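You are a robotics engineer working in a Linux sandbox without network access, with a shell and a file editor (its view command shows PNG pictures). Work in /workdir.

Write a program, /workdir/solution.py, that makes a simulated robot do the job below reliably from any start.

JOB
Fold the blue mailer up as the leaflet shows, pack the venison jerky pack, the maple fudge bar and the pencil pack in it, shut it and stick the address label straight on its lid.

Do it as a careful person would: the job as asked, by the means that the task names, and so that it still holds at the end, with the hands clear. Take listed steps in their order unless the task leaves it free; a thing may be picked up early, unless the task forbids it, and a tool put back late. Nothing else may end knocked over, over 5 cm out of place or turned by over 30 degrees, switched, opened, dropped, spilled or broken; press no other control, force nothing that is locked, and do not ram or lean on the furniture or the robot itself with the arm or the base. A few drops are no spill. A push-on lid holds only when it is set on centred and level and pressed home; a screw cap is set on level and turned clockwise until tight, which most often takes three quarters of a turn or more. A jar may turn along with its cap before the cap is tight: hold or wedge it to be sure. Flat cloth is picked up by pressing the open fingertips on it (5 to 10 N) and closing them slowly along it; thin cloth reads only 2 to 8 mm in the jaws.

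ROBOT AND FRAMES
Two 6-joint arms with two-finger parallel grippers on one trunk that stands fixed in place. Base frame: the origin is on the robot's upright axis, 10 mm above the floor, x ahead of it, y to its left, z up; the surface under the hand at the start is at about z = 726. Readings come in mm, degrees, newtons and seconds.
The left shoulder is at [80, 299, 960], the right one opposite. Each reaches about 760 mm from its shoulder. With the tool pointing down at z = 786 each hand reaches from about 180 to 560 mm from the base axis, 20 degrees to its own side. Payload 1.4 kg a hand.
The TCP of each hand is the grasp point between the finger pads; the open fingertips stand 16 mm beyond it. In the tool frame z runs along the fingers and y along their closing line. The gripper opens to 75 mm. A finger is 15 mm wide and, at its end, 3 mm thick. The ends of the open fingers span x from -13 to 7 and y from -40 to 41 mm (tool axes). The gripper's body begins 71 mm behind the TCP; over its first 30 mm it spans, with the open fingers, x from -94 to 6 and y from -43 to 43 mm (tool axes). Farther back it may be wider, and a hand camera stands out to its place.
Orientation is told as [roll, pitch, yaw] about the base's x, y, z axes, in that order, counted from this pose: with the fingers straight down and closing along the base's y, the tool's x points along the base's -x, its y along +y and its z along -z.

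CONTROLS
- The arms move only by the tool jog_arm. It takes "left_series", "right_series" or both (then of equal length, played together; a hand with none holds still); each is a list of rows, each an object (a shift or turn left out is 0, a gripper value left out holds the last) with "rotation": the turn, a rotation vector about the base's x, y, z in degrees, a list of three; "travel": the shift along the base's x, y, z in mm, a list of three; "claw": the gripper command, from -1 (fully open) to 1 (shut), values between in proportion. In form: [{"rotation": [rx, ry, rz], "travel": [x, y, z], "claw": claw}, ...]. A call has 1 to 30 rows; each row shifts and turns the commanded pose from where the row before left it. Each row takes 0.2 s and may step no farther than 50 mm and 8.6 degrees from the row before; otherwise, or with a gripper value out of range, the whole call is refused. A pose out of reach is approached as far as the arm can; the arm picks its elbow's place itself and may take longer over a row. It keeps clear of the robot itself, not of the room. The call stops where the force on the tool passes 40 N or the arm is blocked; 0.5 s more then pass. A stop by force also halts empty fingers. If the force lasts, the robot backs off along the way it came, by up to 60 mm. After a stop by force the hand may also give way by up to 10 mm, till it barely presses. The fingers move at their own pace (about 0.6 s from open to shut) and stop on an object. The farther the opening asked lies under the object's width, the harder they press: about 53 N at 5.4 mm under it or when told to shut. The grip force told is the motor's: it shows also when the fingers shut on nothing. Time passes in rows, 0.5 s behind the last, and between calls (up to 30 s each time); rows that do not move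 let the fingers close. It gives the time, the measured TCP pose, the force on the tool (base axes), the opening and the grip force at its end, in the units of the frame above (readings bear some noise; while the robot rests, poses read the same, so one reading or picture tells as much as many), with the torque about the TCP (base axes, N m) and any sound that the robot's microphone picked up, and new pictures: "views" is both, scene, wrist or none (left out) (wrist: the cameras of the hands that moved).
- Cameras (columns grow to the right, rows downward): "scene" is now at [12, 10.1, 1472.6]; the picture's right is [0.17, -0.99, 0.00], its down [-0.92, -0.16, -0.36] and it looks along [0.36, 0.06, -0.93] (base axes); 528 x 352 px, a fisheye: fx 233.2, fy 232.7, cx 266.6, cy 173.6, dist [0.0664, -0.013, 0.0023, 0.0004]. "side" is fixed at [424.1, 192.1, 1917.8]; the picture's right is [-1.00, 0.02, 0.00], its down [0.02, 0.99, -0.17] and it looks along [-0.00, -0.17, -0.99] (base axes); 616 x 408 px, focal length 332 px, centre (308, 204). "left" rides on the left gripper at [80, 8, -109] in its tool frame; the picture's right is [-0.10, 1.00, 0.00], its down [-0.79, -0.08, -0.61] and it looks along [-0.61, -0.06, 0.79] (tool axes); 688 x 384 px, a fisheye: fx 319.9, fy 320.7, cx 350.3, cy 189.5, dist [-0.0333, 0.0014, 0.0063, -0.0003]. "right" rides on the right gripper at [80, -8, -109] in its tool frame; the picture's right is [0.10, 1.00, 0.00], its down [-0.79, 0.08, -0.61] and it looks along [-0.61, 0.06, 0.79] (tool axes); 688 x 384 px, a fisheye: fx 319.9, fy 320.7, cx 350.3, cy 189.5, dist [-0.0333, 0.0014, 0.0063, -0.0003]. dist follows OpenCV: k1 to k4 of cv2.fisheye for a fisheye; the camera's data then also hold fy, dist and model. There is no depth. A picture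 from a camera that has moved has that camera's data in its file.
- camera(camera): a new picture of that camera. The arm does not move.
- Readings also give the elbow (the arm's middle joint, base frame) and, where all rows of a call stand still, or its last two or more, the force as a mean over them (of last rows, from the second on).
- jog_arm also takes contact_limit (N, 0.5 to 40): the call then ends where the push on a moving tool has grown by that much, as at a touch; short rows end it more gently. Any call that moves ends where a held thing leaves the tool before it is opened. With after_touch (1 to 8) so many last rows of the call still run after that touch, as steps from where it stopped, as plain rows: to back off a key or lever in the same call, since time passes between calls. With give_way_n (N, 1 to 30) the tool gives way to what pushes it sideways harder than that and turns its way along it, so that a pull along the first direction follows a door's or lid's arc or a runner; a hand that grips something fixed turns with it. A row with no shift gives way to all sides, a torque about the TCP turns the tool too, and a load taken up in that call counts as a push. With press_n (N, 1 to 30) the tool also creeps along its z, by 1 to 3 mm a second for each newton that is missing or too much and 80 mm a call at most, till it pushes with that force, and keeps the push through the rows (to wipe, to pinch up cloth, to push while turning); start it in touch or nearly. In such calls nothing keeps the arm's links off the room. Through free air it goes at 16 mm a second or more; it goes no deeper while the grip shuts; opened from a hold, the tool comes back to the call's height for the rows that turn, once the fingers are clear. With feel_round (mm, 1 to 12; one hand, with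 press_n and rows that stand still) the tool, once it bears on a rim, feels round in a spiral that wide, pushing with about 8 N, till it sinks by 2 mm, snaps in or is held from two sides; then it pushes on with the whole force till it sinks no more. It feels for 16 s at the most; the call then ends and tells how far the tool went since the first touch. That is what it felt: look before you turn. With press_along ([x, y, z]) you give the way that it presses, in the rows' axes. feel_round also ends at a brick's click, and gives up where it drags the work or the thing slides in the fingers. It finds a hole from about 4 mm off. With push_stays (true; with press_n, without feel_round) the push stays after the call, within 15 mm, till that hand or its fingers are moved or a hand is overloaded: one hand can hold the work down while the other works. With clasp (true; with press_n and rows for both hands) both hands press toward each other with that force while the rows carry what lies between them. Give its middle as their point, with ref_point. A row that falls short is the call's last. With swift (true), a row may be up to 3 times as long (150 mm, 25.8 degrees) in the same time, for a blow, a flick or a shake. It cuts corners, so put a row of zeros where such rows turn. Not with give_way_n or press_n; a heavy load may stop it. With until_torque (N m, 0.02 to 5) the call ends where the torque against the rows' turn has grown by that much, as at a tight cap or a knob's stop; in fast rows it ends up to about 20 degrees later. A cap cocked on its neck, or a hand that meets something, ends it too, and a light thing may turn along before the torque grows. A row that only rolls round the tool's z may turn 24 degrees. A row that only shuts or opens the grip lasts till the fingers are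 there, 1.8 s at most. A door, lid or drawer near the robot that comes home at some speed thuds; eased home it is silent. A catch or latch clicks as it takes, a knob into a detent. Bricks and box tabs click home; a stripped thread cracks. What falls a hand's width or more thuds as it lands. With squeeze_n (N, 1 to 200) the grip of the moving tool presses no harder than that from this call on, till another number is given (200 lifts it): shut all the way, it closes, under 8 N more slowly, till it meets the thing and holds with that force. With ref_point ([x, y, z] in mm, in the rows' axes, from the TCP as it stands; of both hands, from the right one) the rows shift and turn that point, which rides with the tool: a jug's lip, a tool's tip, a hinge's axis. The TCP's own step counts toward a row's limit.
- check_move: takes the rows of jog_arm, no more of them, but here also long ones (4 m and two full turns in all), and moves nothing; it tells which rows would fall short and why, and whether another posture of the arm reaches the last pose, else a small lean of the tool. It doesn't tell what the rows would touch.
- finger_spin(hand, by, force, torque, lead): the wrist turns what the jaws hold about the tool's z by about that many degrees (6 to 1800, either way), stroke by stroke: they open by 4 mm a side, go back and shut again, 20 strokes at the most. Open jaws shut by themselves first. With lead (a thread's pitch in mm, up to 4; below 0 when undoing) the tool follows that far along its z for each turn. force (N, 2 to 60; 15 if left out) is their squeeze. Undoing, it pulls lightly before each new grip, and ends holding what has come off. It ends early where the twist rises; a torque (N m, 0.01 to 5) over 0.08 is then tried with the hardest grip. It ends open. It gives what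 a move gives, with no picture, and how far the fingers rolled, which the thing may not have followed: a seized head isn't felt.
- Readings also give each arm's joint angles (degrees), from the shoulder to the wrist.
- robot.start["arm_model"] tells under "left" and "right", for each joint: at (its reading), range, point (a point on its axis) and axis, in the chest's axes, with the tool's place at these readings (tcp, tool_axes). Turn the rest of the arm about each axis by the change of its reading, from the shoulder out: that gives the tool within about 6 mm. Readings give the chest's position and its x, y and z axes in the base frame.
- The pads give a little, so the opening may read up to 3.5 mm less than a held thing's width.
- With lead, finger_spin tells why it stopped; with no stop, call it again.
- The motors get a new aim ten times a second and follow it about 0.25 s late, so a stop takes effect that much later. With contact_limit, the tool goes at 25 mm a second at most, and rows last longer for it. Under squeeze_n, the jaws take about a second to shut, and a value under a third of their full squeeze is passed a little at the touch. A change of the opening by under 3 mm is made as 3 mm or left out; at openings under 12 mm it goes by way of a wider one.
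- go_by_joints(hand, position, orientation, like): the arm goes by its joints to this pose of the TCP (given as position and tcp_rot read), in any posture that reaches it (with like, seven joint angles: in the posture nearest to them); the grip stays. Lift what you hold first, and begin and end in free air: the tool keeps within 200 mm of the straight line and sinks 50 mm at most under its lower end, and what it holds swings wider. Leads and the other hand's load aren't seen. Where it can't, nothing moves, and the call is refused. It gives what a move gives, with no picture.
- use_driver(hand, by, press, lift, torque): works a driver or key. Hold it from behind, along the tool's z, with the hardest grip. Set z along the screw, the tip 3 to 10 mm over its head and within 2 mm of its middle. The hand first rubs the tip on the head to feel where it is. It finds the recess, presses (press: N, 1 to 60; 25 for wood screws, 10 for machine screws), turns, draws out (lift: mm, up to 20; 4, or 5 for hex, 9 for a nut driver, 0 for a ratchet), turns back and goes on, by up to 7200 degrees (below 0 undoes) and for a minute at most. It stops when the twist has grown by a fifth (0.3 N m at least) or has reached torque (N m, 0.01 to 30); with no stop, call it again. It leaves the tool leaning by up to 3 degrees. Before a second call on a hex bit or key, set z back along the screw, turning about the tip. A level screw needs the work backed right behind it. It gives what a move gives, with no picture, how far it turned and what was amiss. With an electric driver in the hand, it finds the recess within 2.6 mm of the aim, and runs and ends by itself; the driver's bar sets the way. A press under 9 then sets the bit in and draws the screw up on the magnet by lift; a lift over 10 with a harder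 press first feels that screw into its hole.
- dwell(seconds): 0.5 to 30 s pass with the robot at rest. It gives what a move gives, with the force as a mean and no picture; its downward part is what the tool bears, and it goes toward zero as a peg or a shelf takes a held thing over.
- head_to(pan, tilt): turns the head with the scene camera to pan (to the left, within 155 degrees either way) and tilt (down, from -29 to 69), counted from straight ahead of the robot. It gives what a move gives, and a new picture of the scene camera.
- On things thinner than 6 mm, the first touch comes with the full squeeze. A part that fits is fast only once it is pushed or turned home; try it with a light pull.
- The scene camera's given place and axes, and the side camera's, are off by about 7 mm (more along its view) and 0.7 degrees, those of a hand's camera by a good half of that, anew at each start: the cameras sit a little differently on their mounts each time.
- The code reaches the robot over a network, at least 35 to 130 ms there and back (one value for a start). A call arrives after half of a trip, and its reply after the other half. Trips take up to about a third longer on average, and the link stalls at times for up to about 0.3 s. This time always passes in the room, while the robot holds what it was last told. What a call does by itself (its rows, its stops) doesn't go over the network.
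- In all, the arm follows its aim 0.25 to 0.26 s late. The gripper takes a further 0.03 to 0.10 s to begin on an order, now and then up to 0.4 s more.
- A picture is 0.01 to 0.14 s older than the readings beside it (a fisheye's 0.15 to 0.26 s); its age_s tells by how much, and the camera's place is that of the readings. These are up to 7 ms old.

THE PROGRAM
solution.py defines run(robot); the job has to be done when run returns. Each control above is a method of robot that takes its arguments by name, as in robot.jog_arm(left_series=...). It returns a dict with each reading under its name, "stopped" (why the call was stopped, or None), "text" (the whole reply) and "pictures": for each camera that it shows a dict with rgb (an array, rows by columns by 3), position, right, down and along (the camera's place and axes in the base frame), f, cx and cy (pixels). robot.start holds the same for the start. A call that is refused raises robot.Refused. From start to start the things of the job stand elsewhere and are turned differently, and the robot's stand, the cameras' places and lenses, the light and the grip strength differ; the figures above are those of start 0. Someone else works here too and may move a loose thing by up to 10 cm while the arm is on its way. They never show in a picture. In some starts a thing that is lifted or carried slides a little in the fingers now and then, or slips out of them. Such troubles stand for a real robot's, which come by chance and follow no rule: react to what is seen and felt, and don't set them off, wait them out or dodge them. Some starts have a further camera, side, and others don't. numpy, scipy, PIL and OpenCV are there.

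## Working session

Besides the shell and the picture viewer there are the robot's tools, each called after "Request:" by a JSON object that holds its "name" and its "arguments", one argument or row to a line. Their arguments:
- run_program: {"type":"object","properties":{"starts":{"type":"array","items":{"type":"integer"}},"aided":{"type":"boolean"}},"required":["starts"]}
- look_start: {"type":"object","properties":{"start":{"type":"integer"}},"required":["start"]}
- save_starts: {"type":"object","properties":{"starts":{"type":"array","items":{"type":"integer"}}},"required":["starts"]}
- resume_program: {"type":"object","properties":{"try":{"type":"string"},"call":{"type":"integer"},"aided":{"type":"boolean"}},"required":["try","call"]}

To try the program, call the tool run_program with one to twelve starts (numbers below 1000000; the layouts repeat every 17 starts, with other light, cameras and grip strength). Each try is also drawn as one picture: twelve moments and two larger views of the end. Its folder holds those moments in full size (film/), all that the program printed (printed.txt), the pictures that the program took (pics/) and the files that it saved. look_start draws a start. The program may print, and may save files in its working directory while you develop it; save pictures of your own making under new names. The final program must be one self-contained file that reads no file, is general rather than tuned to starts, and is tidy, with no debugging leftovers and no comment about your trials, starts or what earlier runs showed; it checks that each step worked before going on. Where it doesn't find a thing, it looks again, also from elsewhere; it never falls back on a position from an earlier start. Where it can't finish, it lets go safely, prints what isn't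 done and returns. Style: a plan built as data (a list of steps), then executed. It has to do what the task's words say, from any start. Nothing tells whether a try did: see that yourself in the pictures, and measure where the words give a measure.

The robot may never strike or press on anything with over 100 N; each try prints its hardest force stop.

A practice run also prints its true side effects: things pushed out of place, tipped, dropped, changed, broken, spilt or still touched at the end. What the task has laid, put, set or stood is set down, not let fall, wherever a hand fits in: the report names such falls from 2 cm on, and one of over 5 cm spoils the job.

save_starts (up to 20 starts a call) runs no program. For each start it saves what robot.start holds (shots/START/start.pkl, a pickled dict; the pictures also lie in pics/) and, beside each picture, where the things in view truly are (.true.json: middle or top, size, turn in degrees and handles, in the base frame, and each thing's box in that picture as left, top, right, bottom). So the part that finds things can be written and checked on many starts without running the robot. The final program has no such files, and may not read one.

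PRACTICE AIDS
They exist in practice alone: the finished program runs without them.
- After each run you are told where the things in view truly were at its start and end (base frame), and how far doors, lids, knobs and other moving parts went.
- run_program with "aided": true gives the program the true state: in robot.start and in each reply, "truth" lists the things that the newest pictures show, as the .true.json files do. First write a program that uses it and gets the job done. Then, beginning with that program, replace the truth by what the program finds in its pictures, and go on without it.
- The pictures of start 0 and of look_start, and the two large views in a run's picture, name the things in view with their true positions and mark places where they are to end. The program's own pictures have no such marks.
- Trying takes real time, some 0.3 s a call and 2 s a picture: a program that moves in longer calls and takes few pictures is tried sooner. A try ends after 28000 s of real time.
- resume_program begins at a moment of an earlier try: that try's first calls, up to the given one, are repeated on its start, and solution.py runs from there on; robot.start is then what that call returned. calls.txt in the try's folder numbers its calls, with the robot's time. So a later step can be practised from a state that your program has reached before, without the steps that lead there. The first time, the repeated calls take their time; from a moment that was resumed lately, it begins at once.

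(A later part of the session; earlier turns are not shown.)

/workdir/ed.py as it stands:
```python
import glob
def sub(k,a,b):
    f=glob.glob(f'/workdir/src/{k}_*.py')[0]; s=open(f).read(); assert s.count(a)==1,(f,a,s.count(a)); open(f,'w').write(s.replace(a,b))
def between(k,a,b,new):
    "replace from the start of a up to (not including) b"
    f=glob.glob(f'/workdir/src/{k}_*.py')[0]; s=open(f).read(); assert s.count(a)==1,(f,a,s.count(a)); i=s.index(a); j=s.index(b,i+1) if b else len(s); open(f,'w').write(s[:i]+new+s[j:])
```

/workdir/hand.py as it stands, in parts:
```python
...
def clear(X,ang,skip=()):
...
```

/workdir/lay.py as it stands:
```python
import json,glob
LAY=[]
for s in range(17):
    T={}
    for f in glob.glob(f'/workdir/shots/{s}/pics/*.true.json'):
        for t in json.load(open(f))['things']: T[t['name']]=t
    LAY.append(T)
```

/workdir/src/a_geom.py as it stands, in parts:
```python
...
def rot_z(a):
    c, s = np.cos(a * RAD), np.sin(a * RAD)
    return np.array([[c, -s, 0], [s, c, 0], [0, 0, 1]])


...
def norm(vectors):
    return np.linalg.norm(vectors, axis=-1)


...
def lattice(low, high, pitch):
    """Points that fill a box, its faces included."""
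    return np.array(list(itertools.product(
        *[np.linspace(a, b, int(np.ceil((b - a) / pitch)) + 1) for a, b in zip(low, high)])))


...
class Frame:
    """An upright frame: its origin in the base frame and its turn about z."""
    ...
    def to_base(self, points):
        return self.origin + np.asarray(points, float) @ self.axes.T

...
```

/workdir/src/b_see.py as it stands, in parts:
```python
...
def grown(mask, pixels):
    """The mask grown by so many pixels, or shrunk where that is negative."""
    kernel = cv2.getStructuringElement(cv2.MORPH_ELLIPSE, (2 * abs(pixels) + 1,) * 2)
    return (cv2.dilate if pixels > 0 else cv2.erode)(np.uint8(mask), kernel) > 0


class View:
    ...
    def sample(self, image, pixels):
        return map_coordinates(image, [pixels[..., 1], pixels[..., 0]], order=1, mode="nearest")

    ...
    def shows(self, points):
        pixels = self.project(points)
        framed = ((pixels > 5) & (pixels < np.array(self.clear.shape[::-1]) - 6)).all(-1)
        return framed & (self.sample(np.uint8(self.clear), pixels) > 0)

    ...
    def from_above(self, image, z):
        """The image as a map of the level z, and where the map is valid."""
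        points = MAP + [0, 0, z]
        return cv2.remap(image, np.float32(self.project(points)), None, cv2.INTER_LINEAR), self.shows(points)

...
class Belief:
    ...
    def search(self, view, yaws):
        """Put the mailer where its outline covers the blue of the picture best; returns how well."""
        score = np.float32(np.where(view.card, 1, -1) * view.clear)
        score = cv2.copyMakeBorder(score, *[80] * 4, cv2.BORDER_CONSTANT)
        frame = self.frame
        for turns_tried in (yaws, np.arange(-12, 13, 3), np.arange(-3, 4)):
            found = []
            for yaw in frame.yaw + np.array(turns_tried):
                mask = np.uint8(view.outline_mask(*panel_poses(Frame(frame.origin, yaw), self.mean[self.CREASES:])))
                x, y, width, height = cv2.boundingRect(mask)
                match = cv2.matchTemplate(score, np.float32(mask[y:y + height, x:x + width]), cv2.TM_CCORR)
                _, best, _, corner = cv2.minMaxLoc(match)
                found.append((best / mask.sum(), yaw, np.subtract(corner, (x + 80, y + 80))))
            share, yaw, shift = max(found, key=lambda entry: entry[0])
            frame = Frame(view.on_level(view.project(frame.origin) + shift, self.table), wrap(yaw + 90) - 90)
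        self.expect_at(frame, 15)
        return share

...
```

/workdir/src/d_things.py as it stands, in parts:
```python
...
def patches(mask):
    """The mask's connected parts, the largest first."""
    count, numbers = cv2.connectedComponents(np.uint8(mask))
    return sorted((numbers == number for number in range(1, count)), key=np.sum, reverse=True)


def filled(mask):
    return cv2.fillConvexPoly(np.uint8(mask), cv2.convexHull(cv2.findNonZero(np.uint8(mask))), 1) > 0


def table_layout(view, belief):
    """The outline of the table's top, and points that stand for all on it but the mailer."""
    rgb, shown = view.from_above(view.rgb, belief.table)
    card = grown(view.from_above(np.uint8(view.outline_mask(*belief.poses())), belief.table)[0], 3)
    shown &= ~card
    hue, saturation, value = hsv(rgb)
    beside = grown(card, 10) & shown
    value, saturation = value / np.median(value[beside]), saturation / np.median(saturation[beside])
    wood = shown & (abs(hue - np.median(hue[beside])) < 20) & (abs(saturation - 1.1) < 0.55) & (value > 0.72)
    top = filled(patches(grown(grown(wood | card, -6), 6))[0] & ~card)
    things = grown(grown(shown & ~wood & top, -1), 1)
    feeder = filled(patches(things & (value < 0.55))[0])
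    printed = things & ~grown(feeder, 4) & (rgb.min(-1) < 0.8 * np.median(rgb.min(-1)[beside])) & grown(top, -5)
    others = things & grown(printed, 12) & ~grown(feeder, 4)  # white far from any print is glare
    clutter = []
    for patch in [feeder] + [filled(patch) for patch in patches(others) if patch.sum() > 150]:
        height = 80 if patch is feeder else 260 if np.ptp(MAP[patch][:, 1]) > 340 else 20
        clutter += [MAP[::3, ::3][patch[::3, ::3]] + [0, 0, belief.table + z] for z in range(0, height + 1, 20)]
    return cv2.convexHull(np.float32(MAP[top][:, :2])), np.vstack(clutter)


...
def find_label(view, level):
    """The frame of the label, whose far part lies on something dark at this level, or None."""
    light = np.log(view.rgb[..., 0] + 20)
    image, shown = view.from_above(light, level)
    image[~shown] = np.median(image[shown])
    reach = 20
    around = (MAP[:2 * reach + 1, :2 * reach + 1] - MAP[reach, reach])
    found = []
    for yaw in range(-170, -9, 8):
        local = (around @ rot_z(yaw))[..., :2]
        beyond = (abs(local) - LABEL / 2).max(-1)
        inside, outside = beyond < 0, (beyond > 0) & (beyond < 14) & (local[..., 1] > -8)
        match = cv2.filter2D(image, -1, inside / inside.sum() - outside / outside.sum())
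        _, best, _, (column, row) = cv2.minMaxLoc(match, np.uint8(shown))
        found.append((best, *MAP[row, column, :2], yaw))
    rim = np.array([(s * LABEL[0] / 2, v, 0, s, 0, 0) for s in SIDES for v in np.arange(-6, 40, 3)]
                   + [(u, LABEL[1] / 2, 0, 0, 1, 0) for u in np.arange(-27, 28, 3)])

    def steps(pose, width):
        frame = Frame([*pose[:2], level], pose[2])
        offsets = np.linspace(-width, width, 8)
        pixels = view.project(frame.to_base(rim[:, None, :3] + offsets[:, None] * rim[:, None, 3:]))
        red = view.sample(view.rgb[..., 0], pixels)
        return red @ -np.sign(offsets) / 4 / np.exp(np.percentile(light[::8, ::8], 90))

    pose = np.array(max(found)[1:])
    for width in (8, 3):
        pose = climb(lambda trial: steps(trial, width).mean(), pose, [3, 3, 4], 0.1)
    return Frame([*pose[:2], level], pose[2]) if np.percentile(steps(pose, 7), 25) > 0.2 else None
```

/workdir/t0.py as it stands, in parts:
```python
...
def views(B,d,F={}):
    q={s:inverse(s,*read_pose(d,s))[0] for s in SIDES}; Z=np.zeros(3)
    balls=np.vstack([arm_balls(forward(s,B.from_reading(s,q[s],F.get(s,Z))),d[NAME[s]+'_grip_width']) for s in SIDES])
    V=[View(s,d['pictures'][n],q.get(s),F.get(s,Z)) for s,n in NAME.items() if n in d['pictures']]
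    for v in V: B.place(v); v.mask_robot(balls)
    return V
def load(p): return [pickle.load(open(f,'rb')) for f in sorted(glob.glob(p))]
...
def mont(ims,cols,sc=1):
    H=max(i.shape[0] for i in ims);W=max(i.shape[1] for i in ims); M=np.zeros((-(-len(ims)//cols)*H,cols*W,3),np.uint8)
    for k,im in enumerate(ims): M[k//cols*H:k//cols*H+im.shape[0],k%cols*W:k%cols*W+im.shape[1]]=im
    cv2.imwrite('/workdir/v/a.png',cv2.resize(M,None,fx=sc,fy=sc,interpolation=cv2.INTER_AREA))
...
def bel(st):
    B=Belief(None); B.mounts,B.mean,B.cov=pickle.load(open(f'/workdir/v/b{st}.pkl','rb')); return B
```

View /workdir/v/a.png

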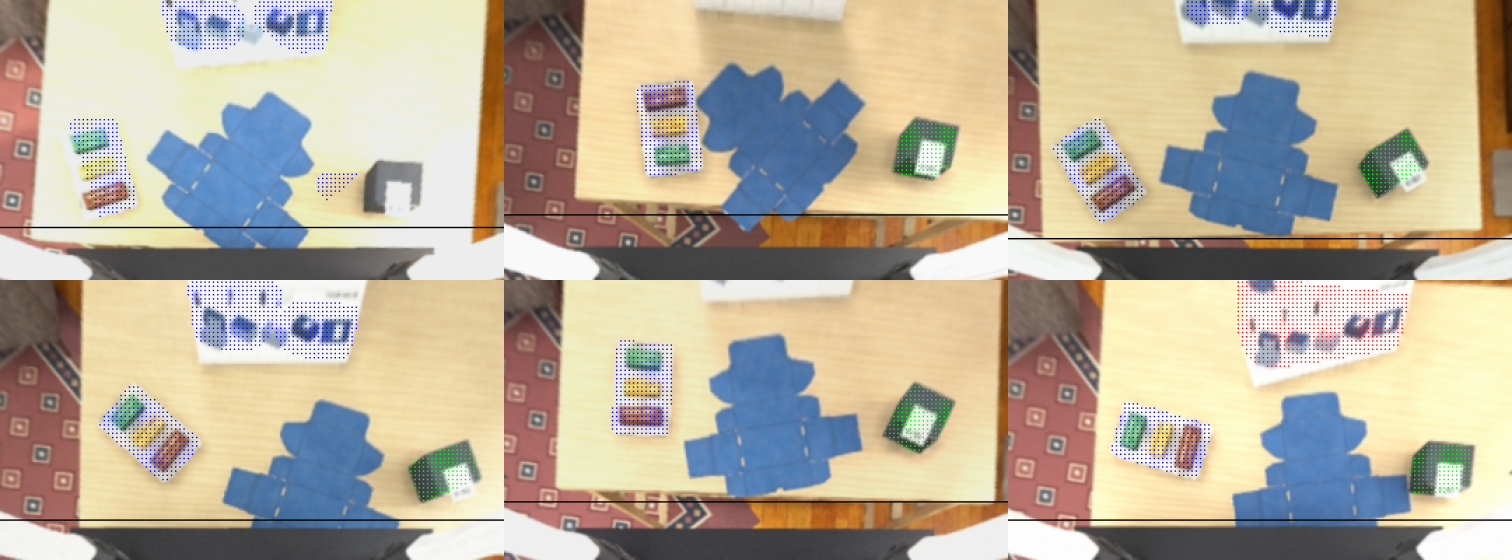

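```bash
cd /workdir && python3 - <<'E'
from ed import *
between('d','    top = filled(patches(grown','    return cv2.convexHull','''    white = shown & (saturation < 1) & (value > 0.9)
    top = filled(patches(grown(grown(wood | white | card, -6), 6))[0] & ~card)
    things = grown(grown(shown & ~wood & top, -1), 1)
    feeder = filled(patches(grown(grown(things & (value < 0.62) & (rgb[..., 2] < 1.4 * rgb[..., 0]), -2), 2))[0])
    things &= ~grown(feeder, 4)
    printed = things & (rgb.min(-1) < 0.8 * np.median(rgb.min(-1)[beside])) & grown(top, -5)
    things &= grown(grown(printed, -1), 24)  # white that is far from any print is glare
    clutter = []
    for patch in [feeder] + [filled(patch) for patch in patches(things) if patch.sum() > 150]:
        height = 80 if patch is feeder else 260 if patch[-10:].any() else 20
        clutter += [MAP[::3, ::3][patch[::3, ::3]] + [0, 0, belief.table + z] for z in range(0, height + 1, 20)]
''')
E
python3 t7.py | grep -v '^  .*pack\|fudge'; cat > t8.py <<'E'
from t0 import *
from lay import LAY
ims=[]
for st in (0,6,12):
    B=bel(st); D=load(f'runs/055_start{st}/s*.pkl'); t=LAY[st]['address label']; P=Frame(t['centre'],t['yaw']).to_base(lattice([-62,-45,0],[62,45,0],30))
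    for d in D[:1]+D[1::2]:
        v=views(B,d)[0]
        if v.side==0 or v.shows(P).all() and norm(v.eye-P.mean(0))<400: ims.append(np.uint8(v.rgb[:,:,::-1]*(.5+.5*v.clear[...,None])))
mont(ims,4,.58)
E
cp v/a.png v/b.png; python3 t8.py; python3 -c "
import cv2,numpy as np
a=cv2.imread('v/a.png');b=cv2.resize(cv2.imread('v/b.png'),None,fx=.7,fy=.7);M=np.zeros((a.shape[0]+b.shape[0],a.shape[1],3),np.uint8);M[:len(a)]=a;M[len(a):,:b.shape[1]]=b;cv2.imwrite('v/a.png',M)"
```

```text
0 edge 212.0 10799 [array([-4.1,  2.4, -2.1]), None, array([-5.6,  1.8, -2.9])] None 0.2
     address label None None
2 edge 285.7317595776028 1458 [array([ 0.8,  2.5, -7. ]), array([ 0.7,  2.3, -1.2]), array([-0.1,  0.8, -2.4])] [ 0.7  0.9 -0.8] 0.2
     address label [-0.1  0.6  0.4] [0.6 1.  0.5]
3 edge 216.0 6529 [array([ 1.7,  4.1, -3. ]), array([ 2.4,  4.3, -2.8]), array([ 3.7,  4.2, -3.3])] [-3.6  4.6  0.2] 0.2
     address label [-3.3  2.2  0. ] [-4.8  2.  -0.2] [-4.4  2.8  0.5]
6 edge 212.0 11908 [array([-2.3, -2.6,  2.8]), array([-2. , -2.7,  2.5]), array([-1.7, -3.2,  1.8])] [-3.2 -1.5 -0.2] 0.2
     address label None
9 edge 265.2383991966002 1563 [array([-1.5,  0.7, -5.6]), array([-1. , -0.1, -7.9]), array([-3.2,  0.1, -9.6])] [ 0.5 -1.1  0.2] 0.2
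12 edge 212.0 13109 [array([-0.2,  2.4,  2.6]), array([-1.1,  0.9,  5.3]), array([-0.6,  0.5,  3.4])] None 0.2
     address label [-98.7 168.3  98. ]
```

View /workdir/v/a.png

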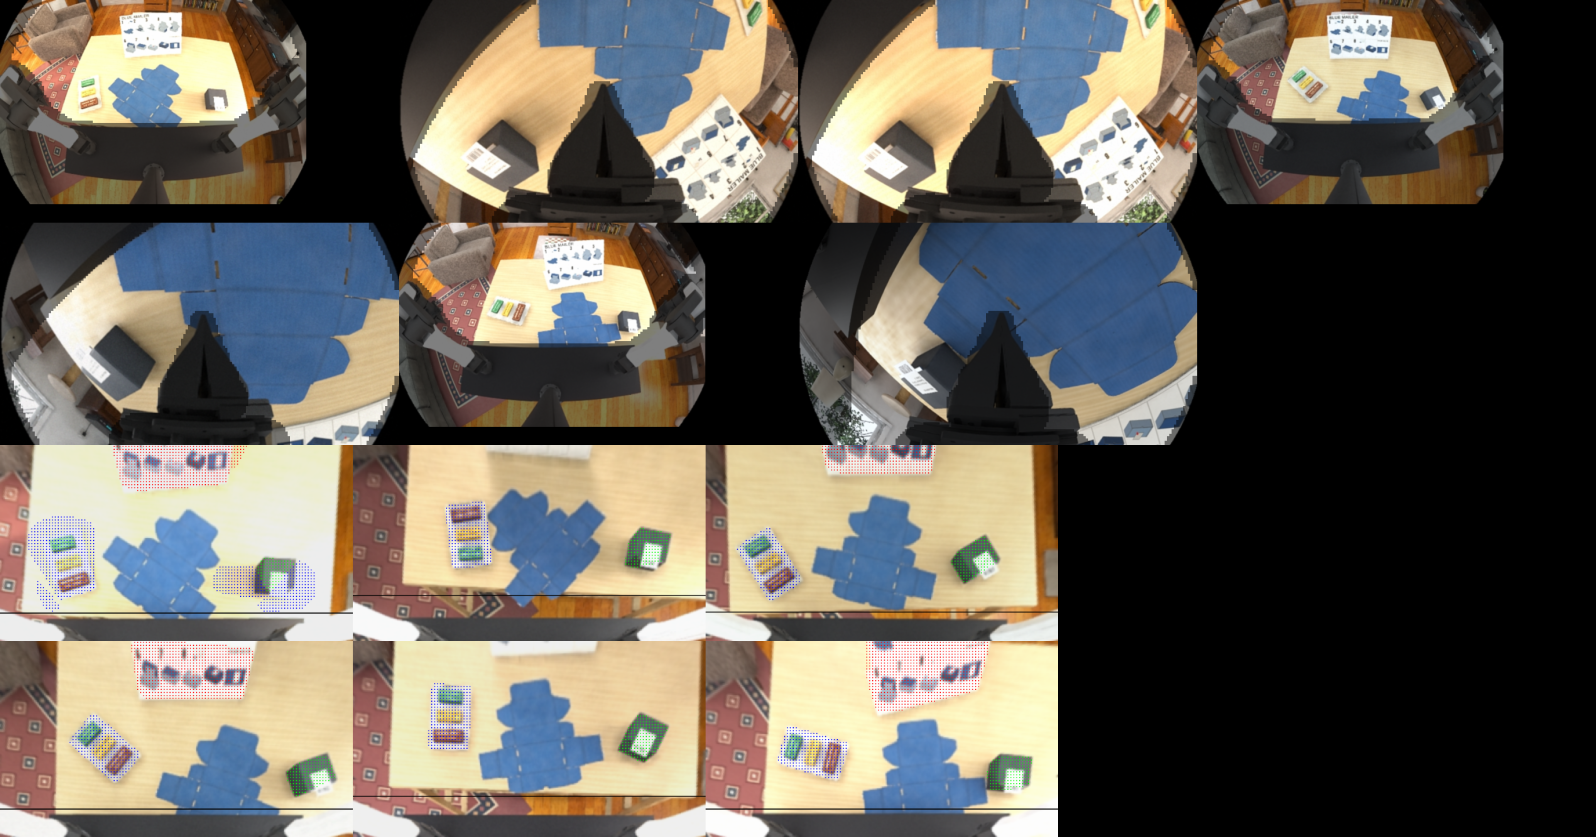

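```bash
cd /workdir && python3 - <<'E'
from ed import *
between('d','    feeder = filled(','    return cv2.convexHull','''    grey = (value < 0.8) & (np.ptp(rgb, axis=-1) < 0.3 * rgb.max(-1) + 5)
    feeder = filled(patches(grown(grown(things & grey & (MAP[..., 0] < 650), -2), 2))[0])
    things &= ~grown(feeder, 4)
    printed = grown(things & (rgb.min(-1) < 0.8 * np.median(rgb.min(-1)[beside])) & grown(top, -5), -1)
    solids = [(feeder, 80)]
    for patch in patches(things & grown(printed, 24)):  # white that is far from any print is glare
        solids.append((patch, 260) if patch[-10:].any() else (patch & grown(printed, 12), 20))
    clutter = [MAP[::3, ::3][filled(patch)[::3, ::3]] + [0, 0, belief.table + z]
               for patch, height in solids if patch.sum() > 150 for z in range(0, height + 1, 20)]
''')
between('d','    image[~shown] = np.median','        found.append((best','''    reach = 20
    around = MAP[:2 * reach + 1, :2 * reach + 1] - MAP[reach, reach]
    found = []
    for yaw in range(-170, -9, 8):
        u, v, _ = np.moveaxis(around @ rot_z(yaw), -1, 0)
        beyond = np.maximum(abs(u) - LABEL[0] / 2, abs(v) - LABEL[1] / 2)
        border = (beyond > 1) & (beyond < 16) & (v > -8)
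        inside, *outside = [cv2.filter2D(image, -1, area / area.sum())
                            for area in (beyond < 0, border & (u < -30), border & (u > 30), border & (v > 40))]
        _, best, _, (column, row) = cv2.minMaxLoc(inside - np.max(outside, axis=0), np.uint8(shown))
''')
E
python3 t7.py | grep -v '^  .*pack\|fudge'
```

```text
0 edge 212.0 9950 [array([-4.1,  2.4, -2.1]), None, array([-5.6,  1.8, -2.9])] None 0.4
     address label None None
2 edge 285.7317595776028 1538 [array([ 0.8,  2.5, -7. ]), array([ 0.7,  2.3, -1.2]), array([-0.1,  0.8, -2.4])] [ 0.7  0.9 -0.8] 0.4
     address label None None
3 edge 216.0 6609 [array([ 1.7,  4.1, -3. ]), array([ 2.4,  4.3, -2.8]), array([ 3.7,  4.2, -3.3])] [-3.6  4.6  0.2] 0.4
     address label None None None
6 edge 212.0 12013 [array([-2.3, -2.6,  2.8]), array([-2. , -2.7,  2.5]), array([-1.7, -3.2,  1.8])] None 0.4
     address label None
9 edge 265.2383991966002 1606 [array([-1.5,  0.7, -5.6]), array([-1. , -0.1, -7.9]), array([-3.2,  0.1, -9.6])] [ 0.5 -1.   0.2] 0.4
12 edge 212.0 13189 [array([-0.2,  2.4,  2.6]), array([-1.1,  0.9,  5.3]), array([-0.6,  0.5,  3.4])] [ 0.3  0.7 -0.1] 0.3
     address label None
```

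```bash
cd /workdir && python3 - <<'E'
from ed import *
between('d','    light = np.log','    reach = 20','''    light = view.rgb[..., 0] / np.percentile(view.rgb[..., 0][view.clear], 95)
    image, shown = view.from_above(np.float32(light), level)
    darkest, brightest = image * shown, np.maximum(image, np.float32(~shown))
''')
between('d','        inside, *outside','        _, best','''        inside = cv2.filter2D(darkest, -1, (beyond < 0) / np.sum(beyond < 0))
        outside = [cv2.filter2D(brightest, -1, border * part / np.sum(border * part)) for part in (u < -30, u > 30, v > 40)]
''')
between('d','        red = view.sample','\n    pose = np','''        return view.sample(light, pixels) @ -np.sign(offsets) / 4
''')
E
python3 t7.py | grep -v '^  .*pack\|fudge'
```

```text
0 edge 212.0 9950 [array([-4.1,  2.4, -2.1]), None, array([-5.6,  1.8, -2.9])] [-0.4  1.  -0.4] 0.4
     address label [-1.  -0.1  0.6] [-0.2  0.1  0.8]
2 edge 285.7317595776028 1538 [array([ 0.8,  2.5, -7. ]), array([ 0.7,  2.3, -1.2]), array([-0.1,  0.8, -2.4])] [ 0.7  0.9 -0.8] 0.4
     address label [-0.1  0.6  0.4] [0.6 1.  0.5]
3 edge 216.0 6609 [array([ 1.7,  4.1, -3. ]), array([ 2.4,  4.3, -2.8]), array([ 3.7,  4.2, -3.3])] [-3.6  4.6  0.2] 0.4
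     address label [-3.3  2.2  0. ] [-4.8  2.  -0.2] [-4.4  2.8  0.5]
6 edge 212.0 12013 [array([-2.3, -2.6,  2.8]), array([-2. , -2.7,  2.5]), array([-1.7, -3.2,  1.8])] [-3.2 -1.5 -0.1] 0.4
     address label [-3.1 -2.9  0.3]
9 edge 265.2383991966002 1606 [array([-1.5,  0.7, -5.6]), array([-1. , -0.1, -7.9]), array([-3.2,  0.1, -9.6])] [ 0.5 -1.   0.2] 0.3
12 edge 212.0 13189 [array([-0.2,  2.4,  2.6]), array([-1.1,  0.9,  5.3]), array([-0.6,  0.5,  3.4])] [ 0.3  0.7 -0.1] 0.3
     address label [ 0.9 -2.1  0.1]
```

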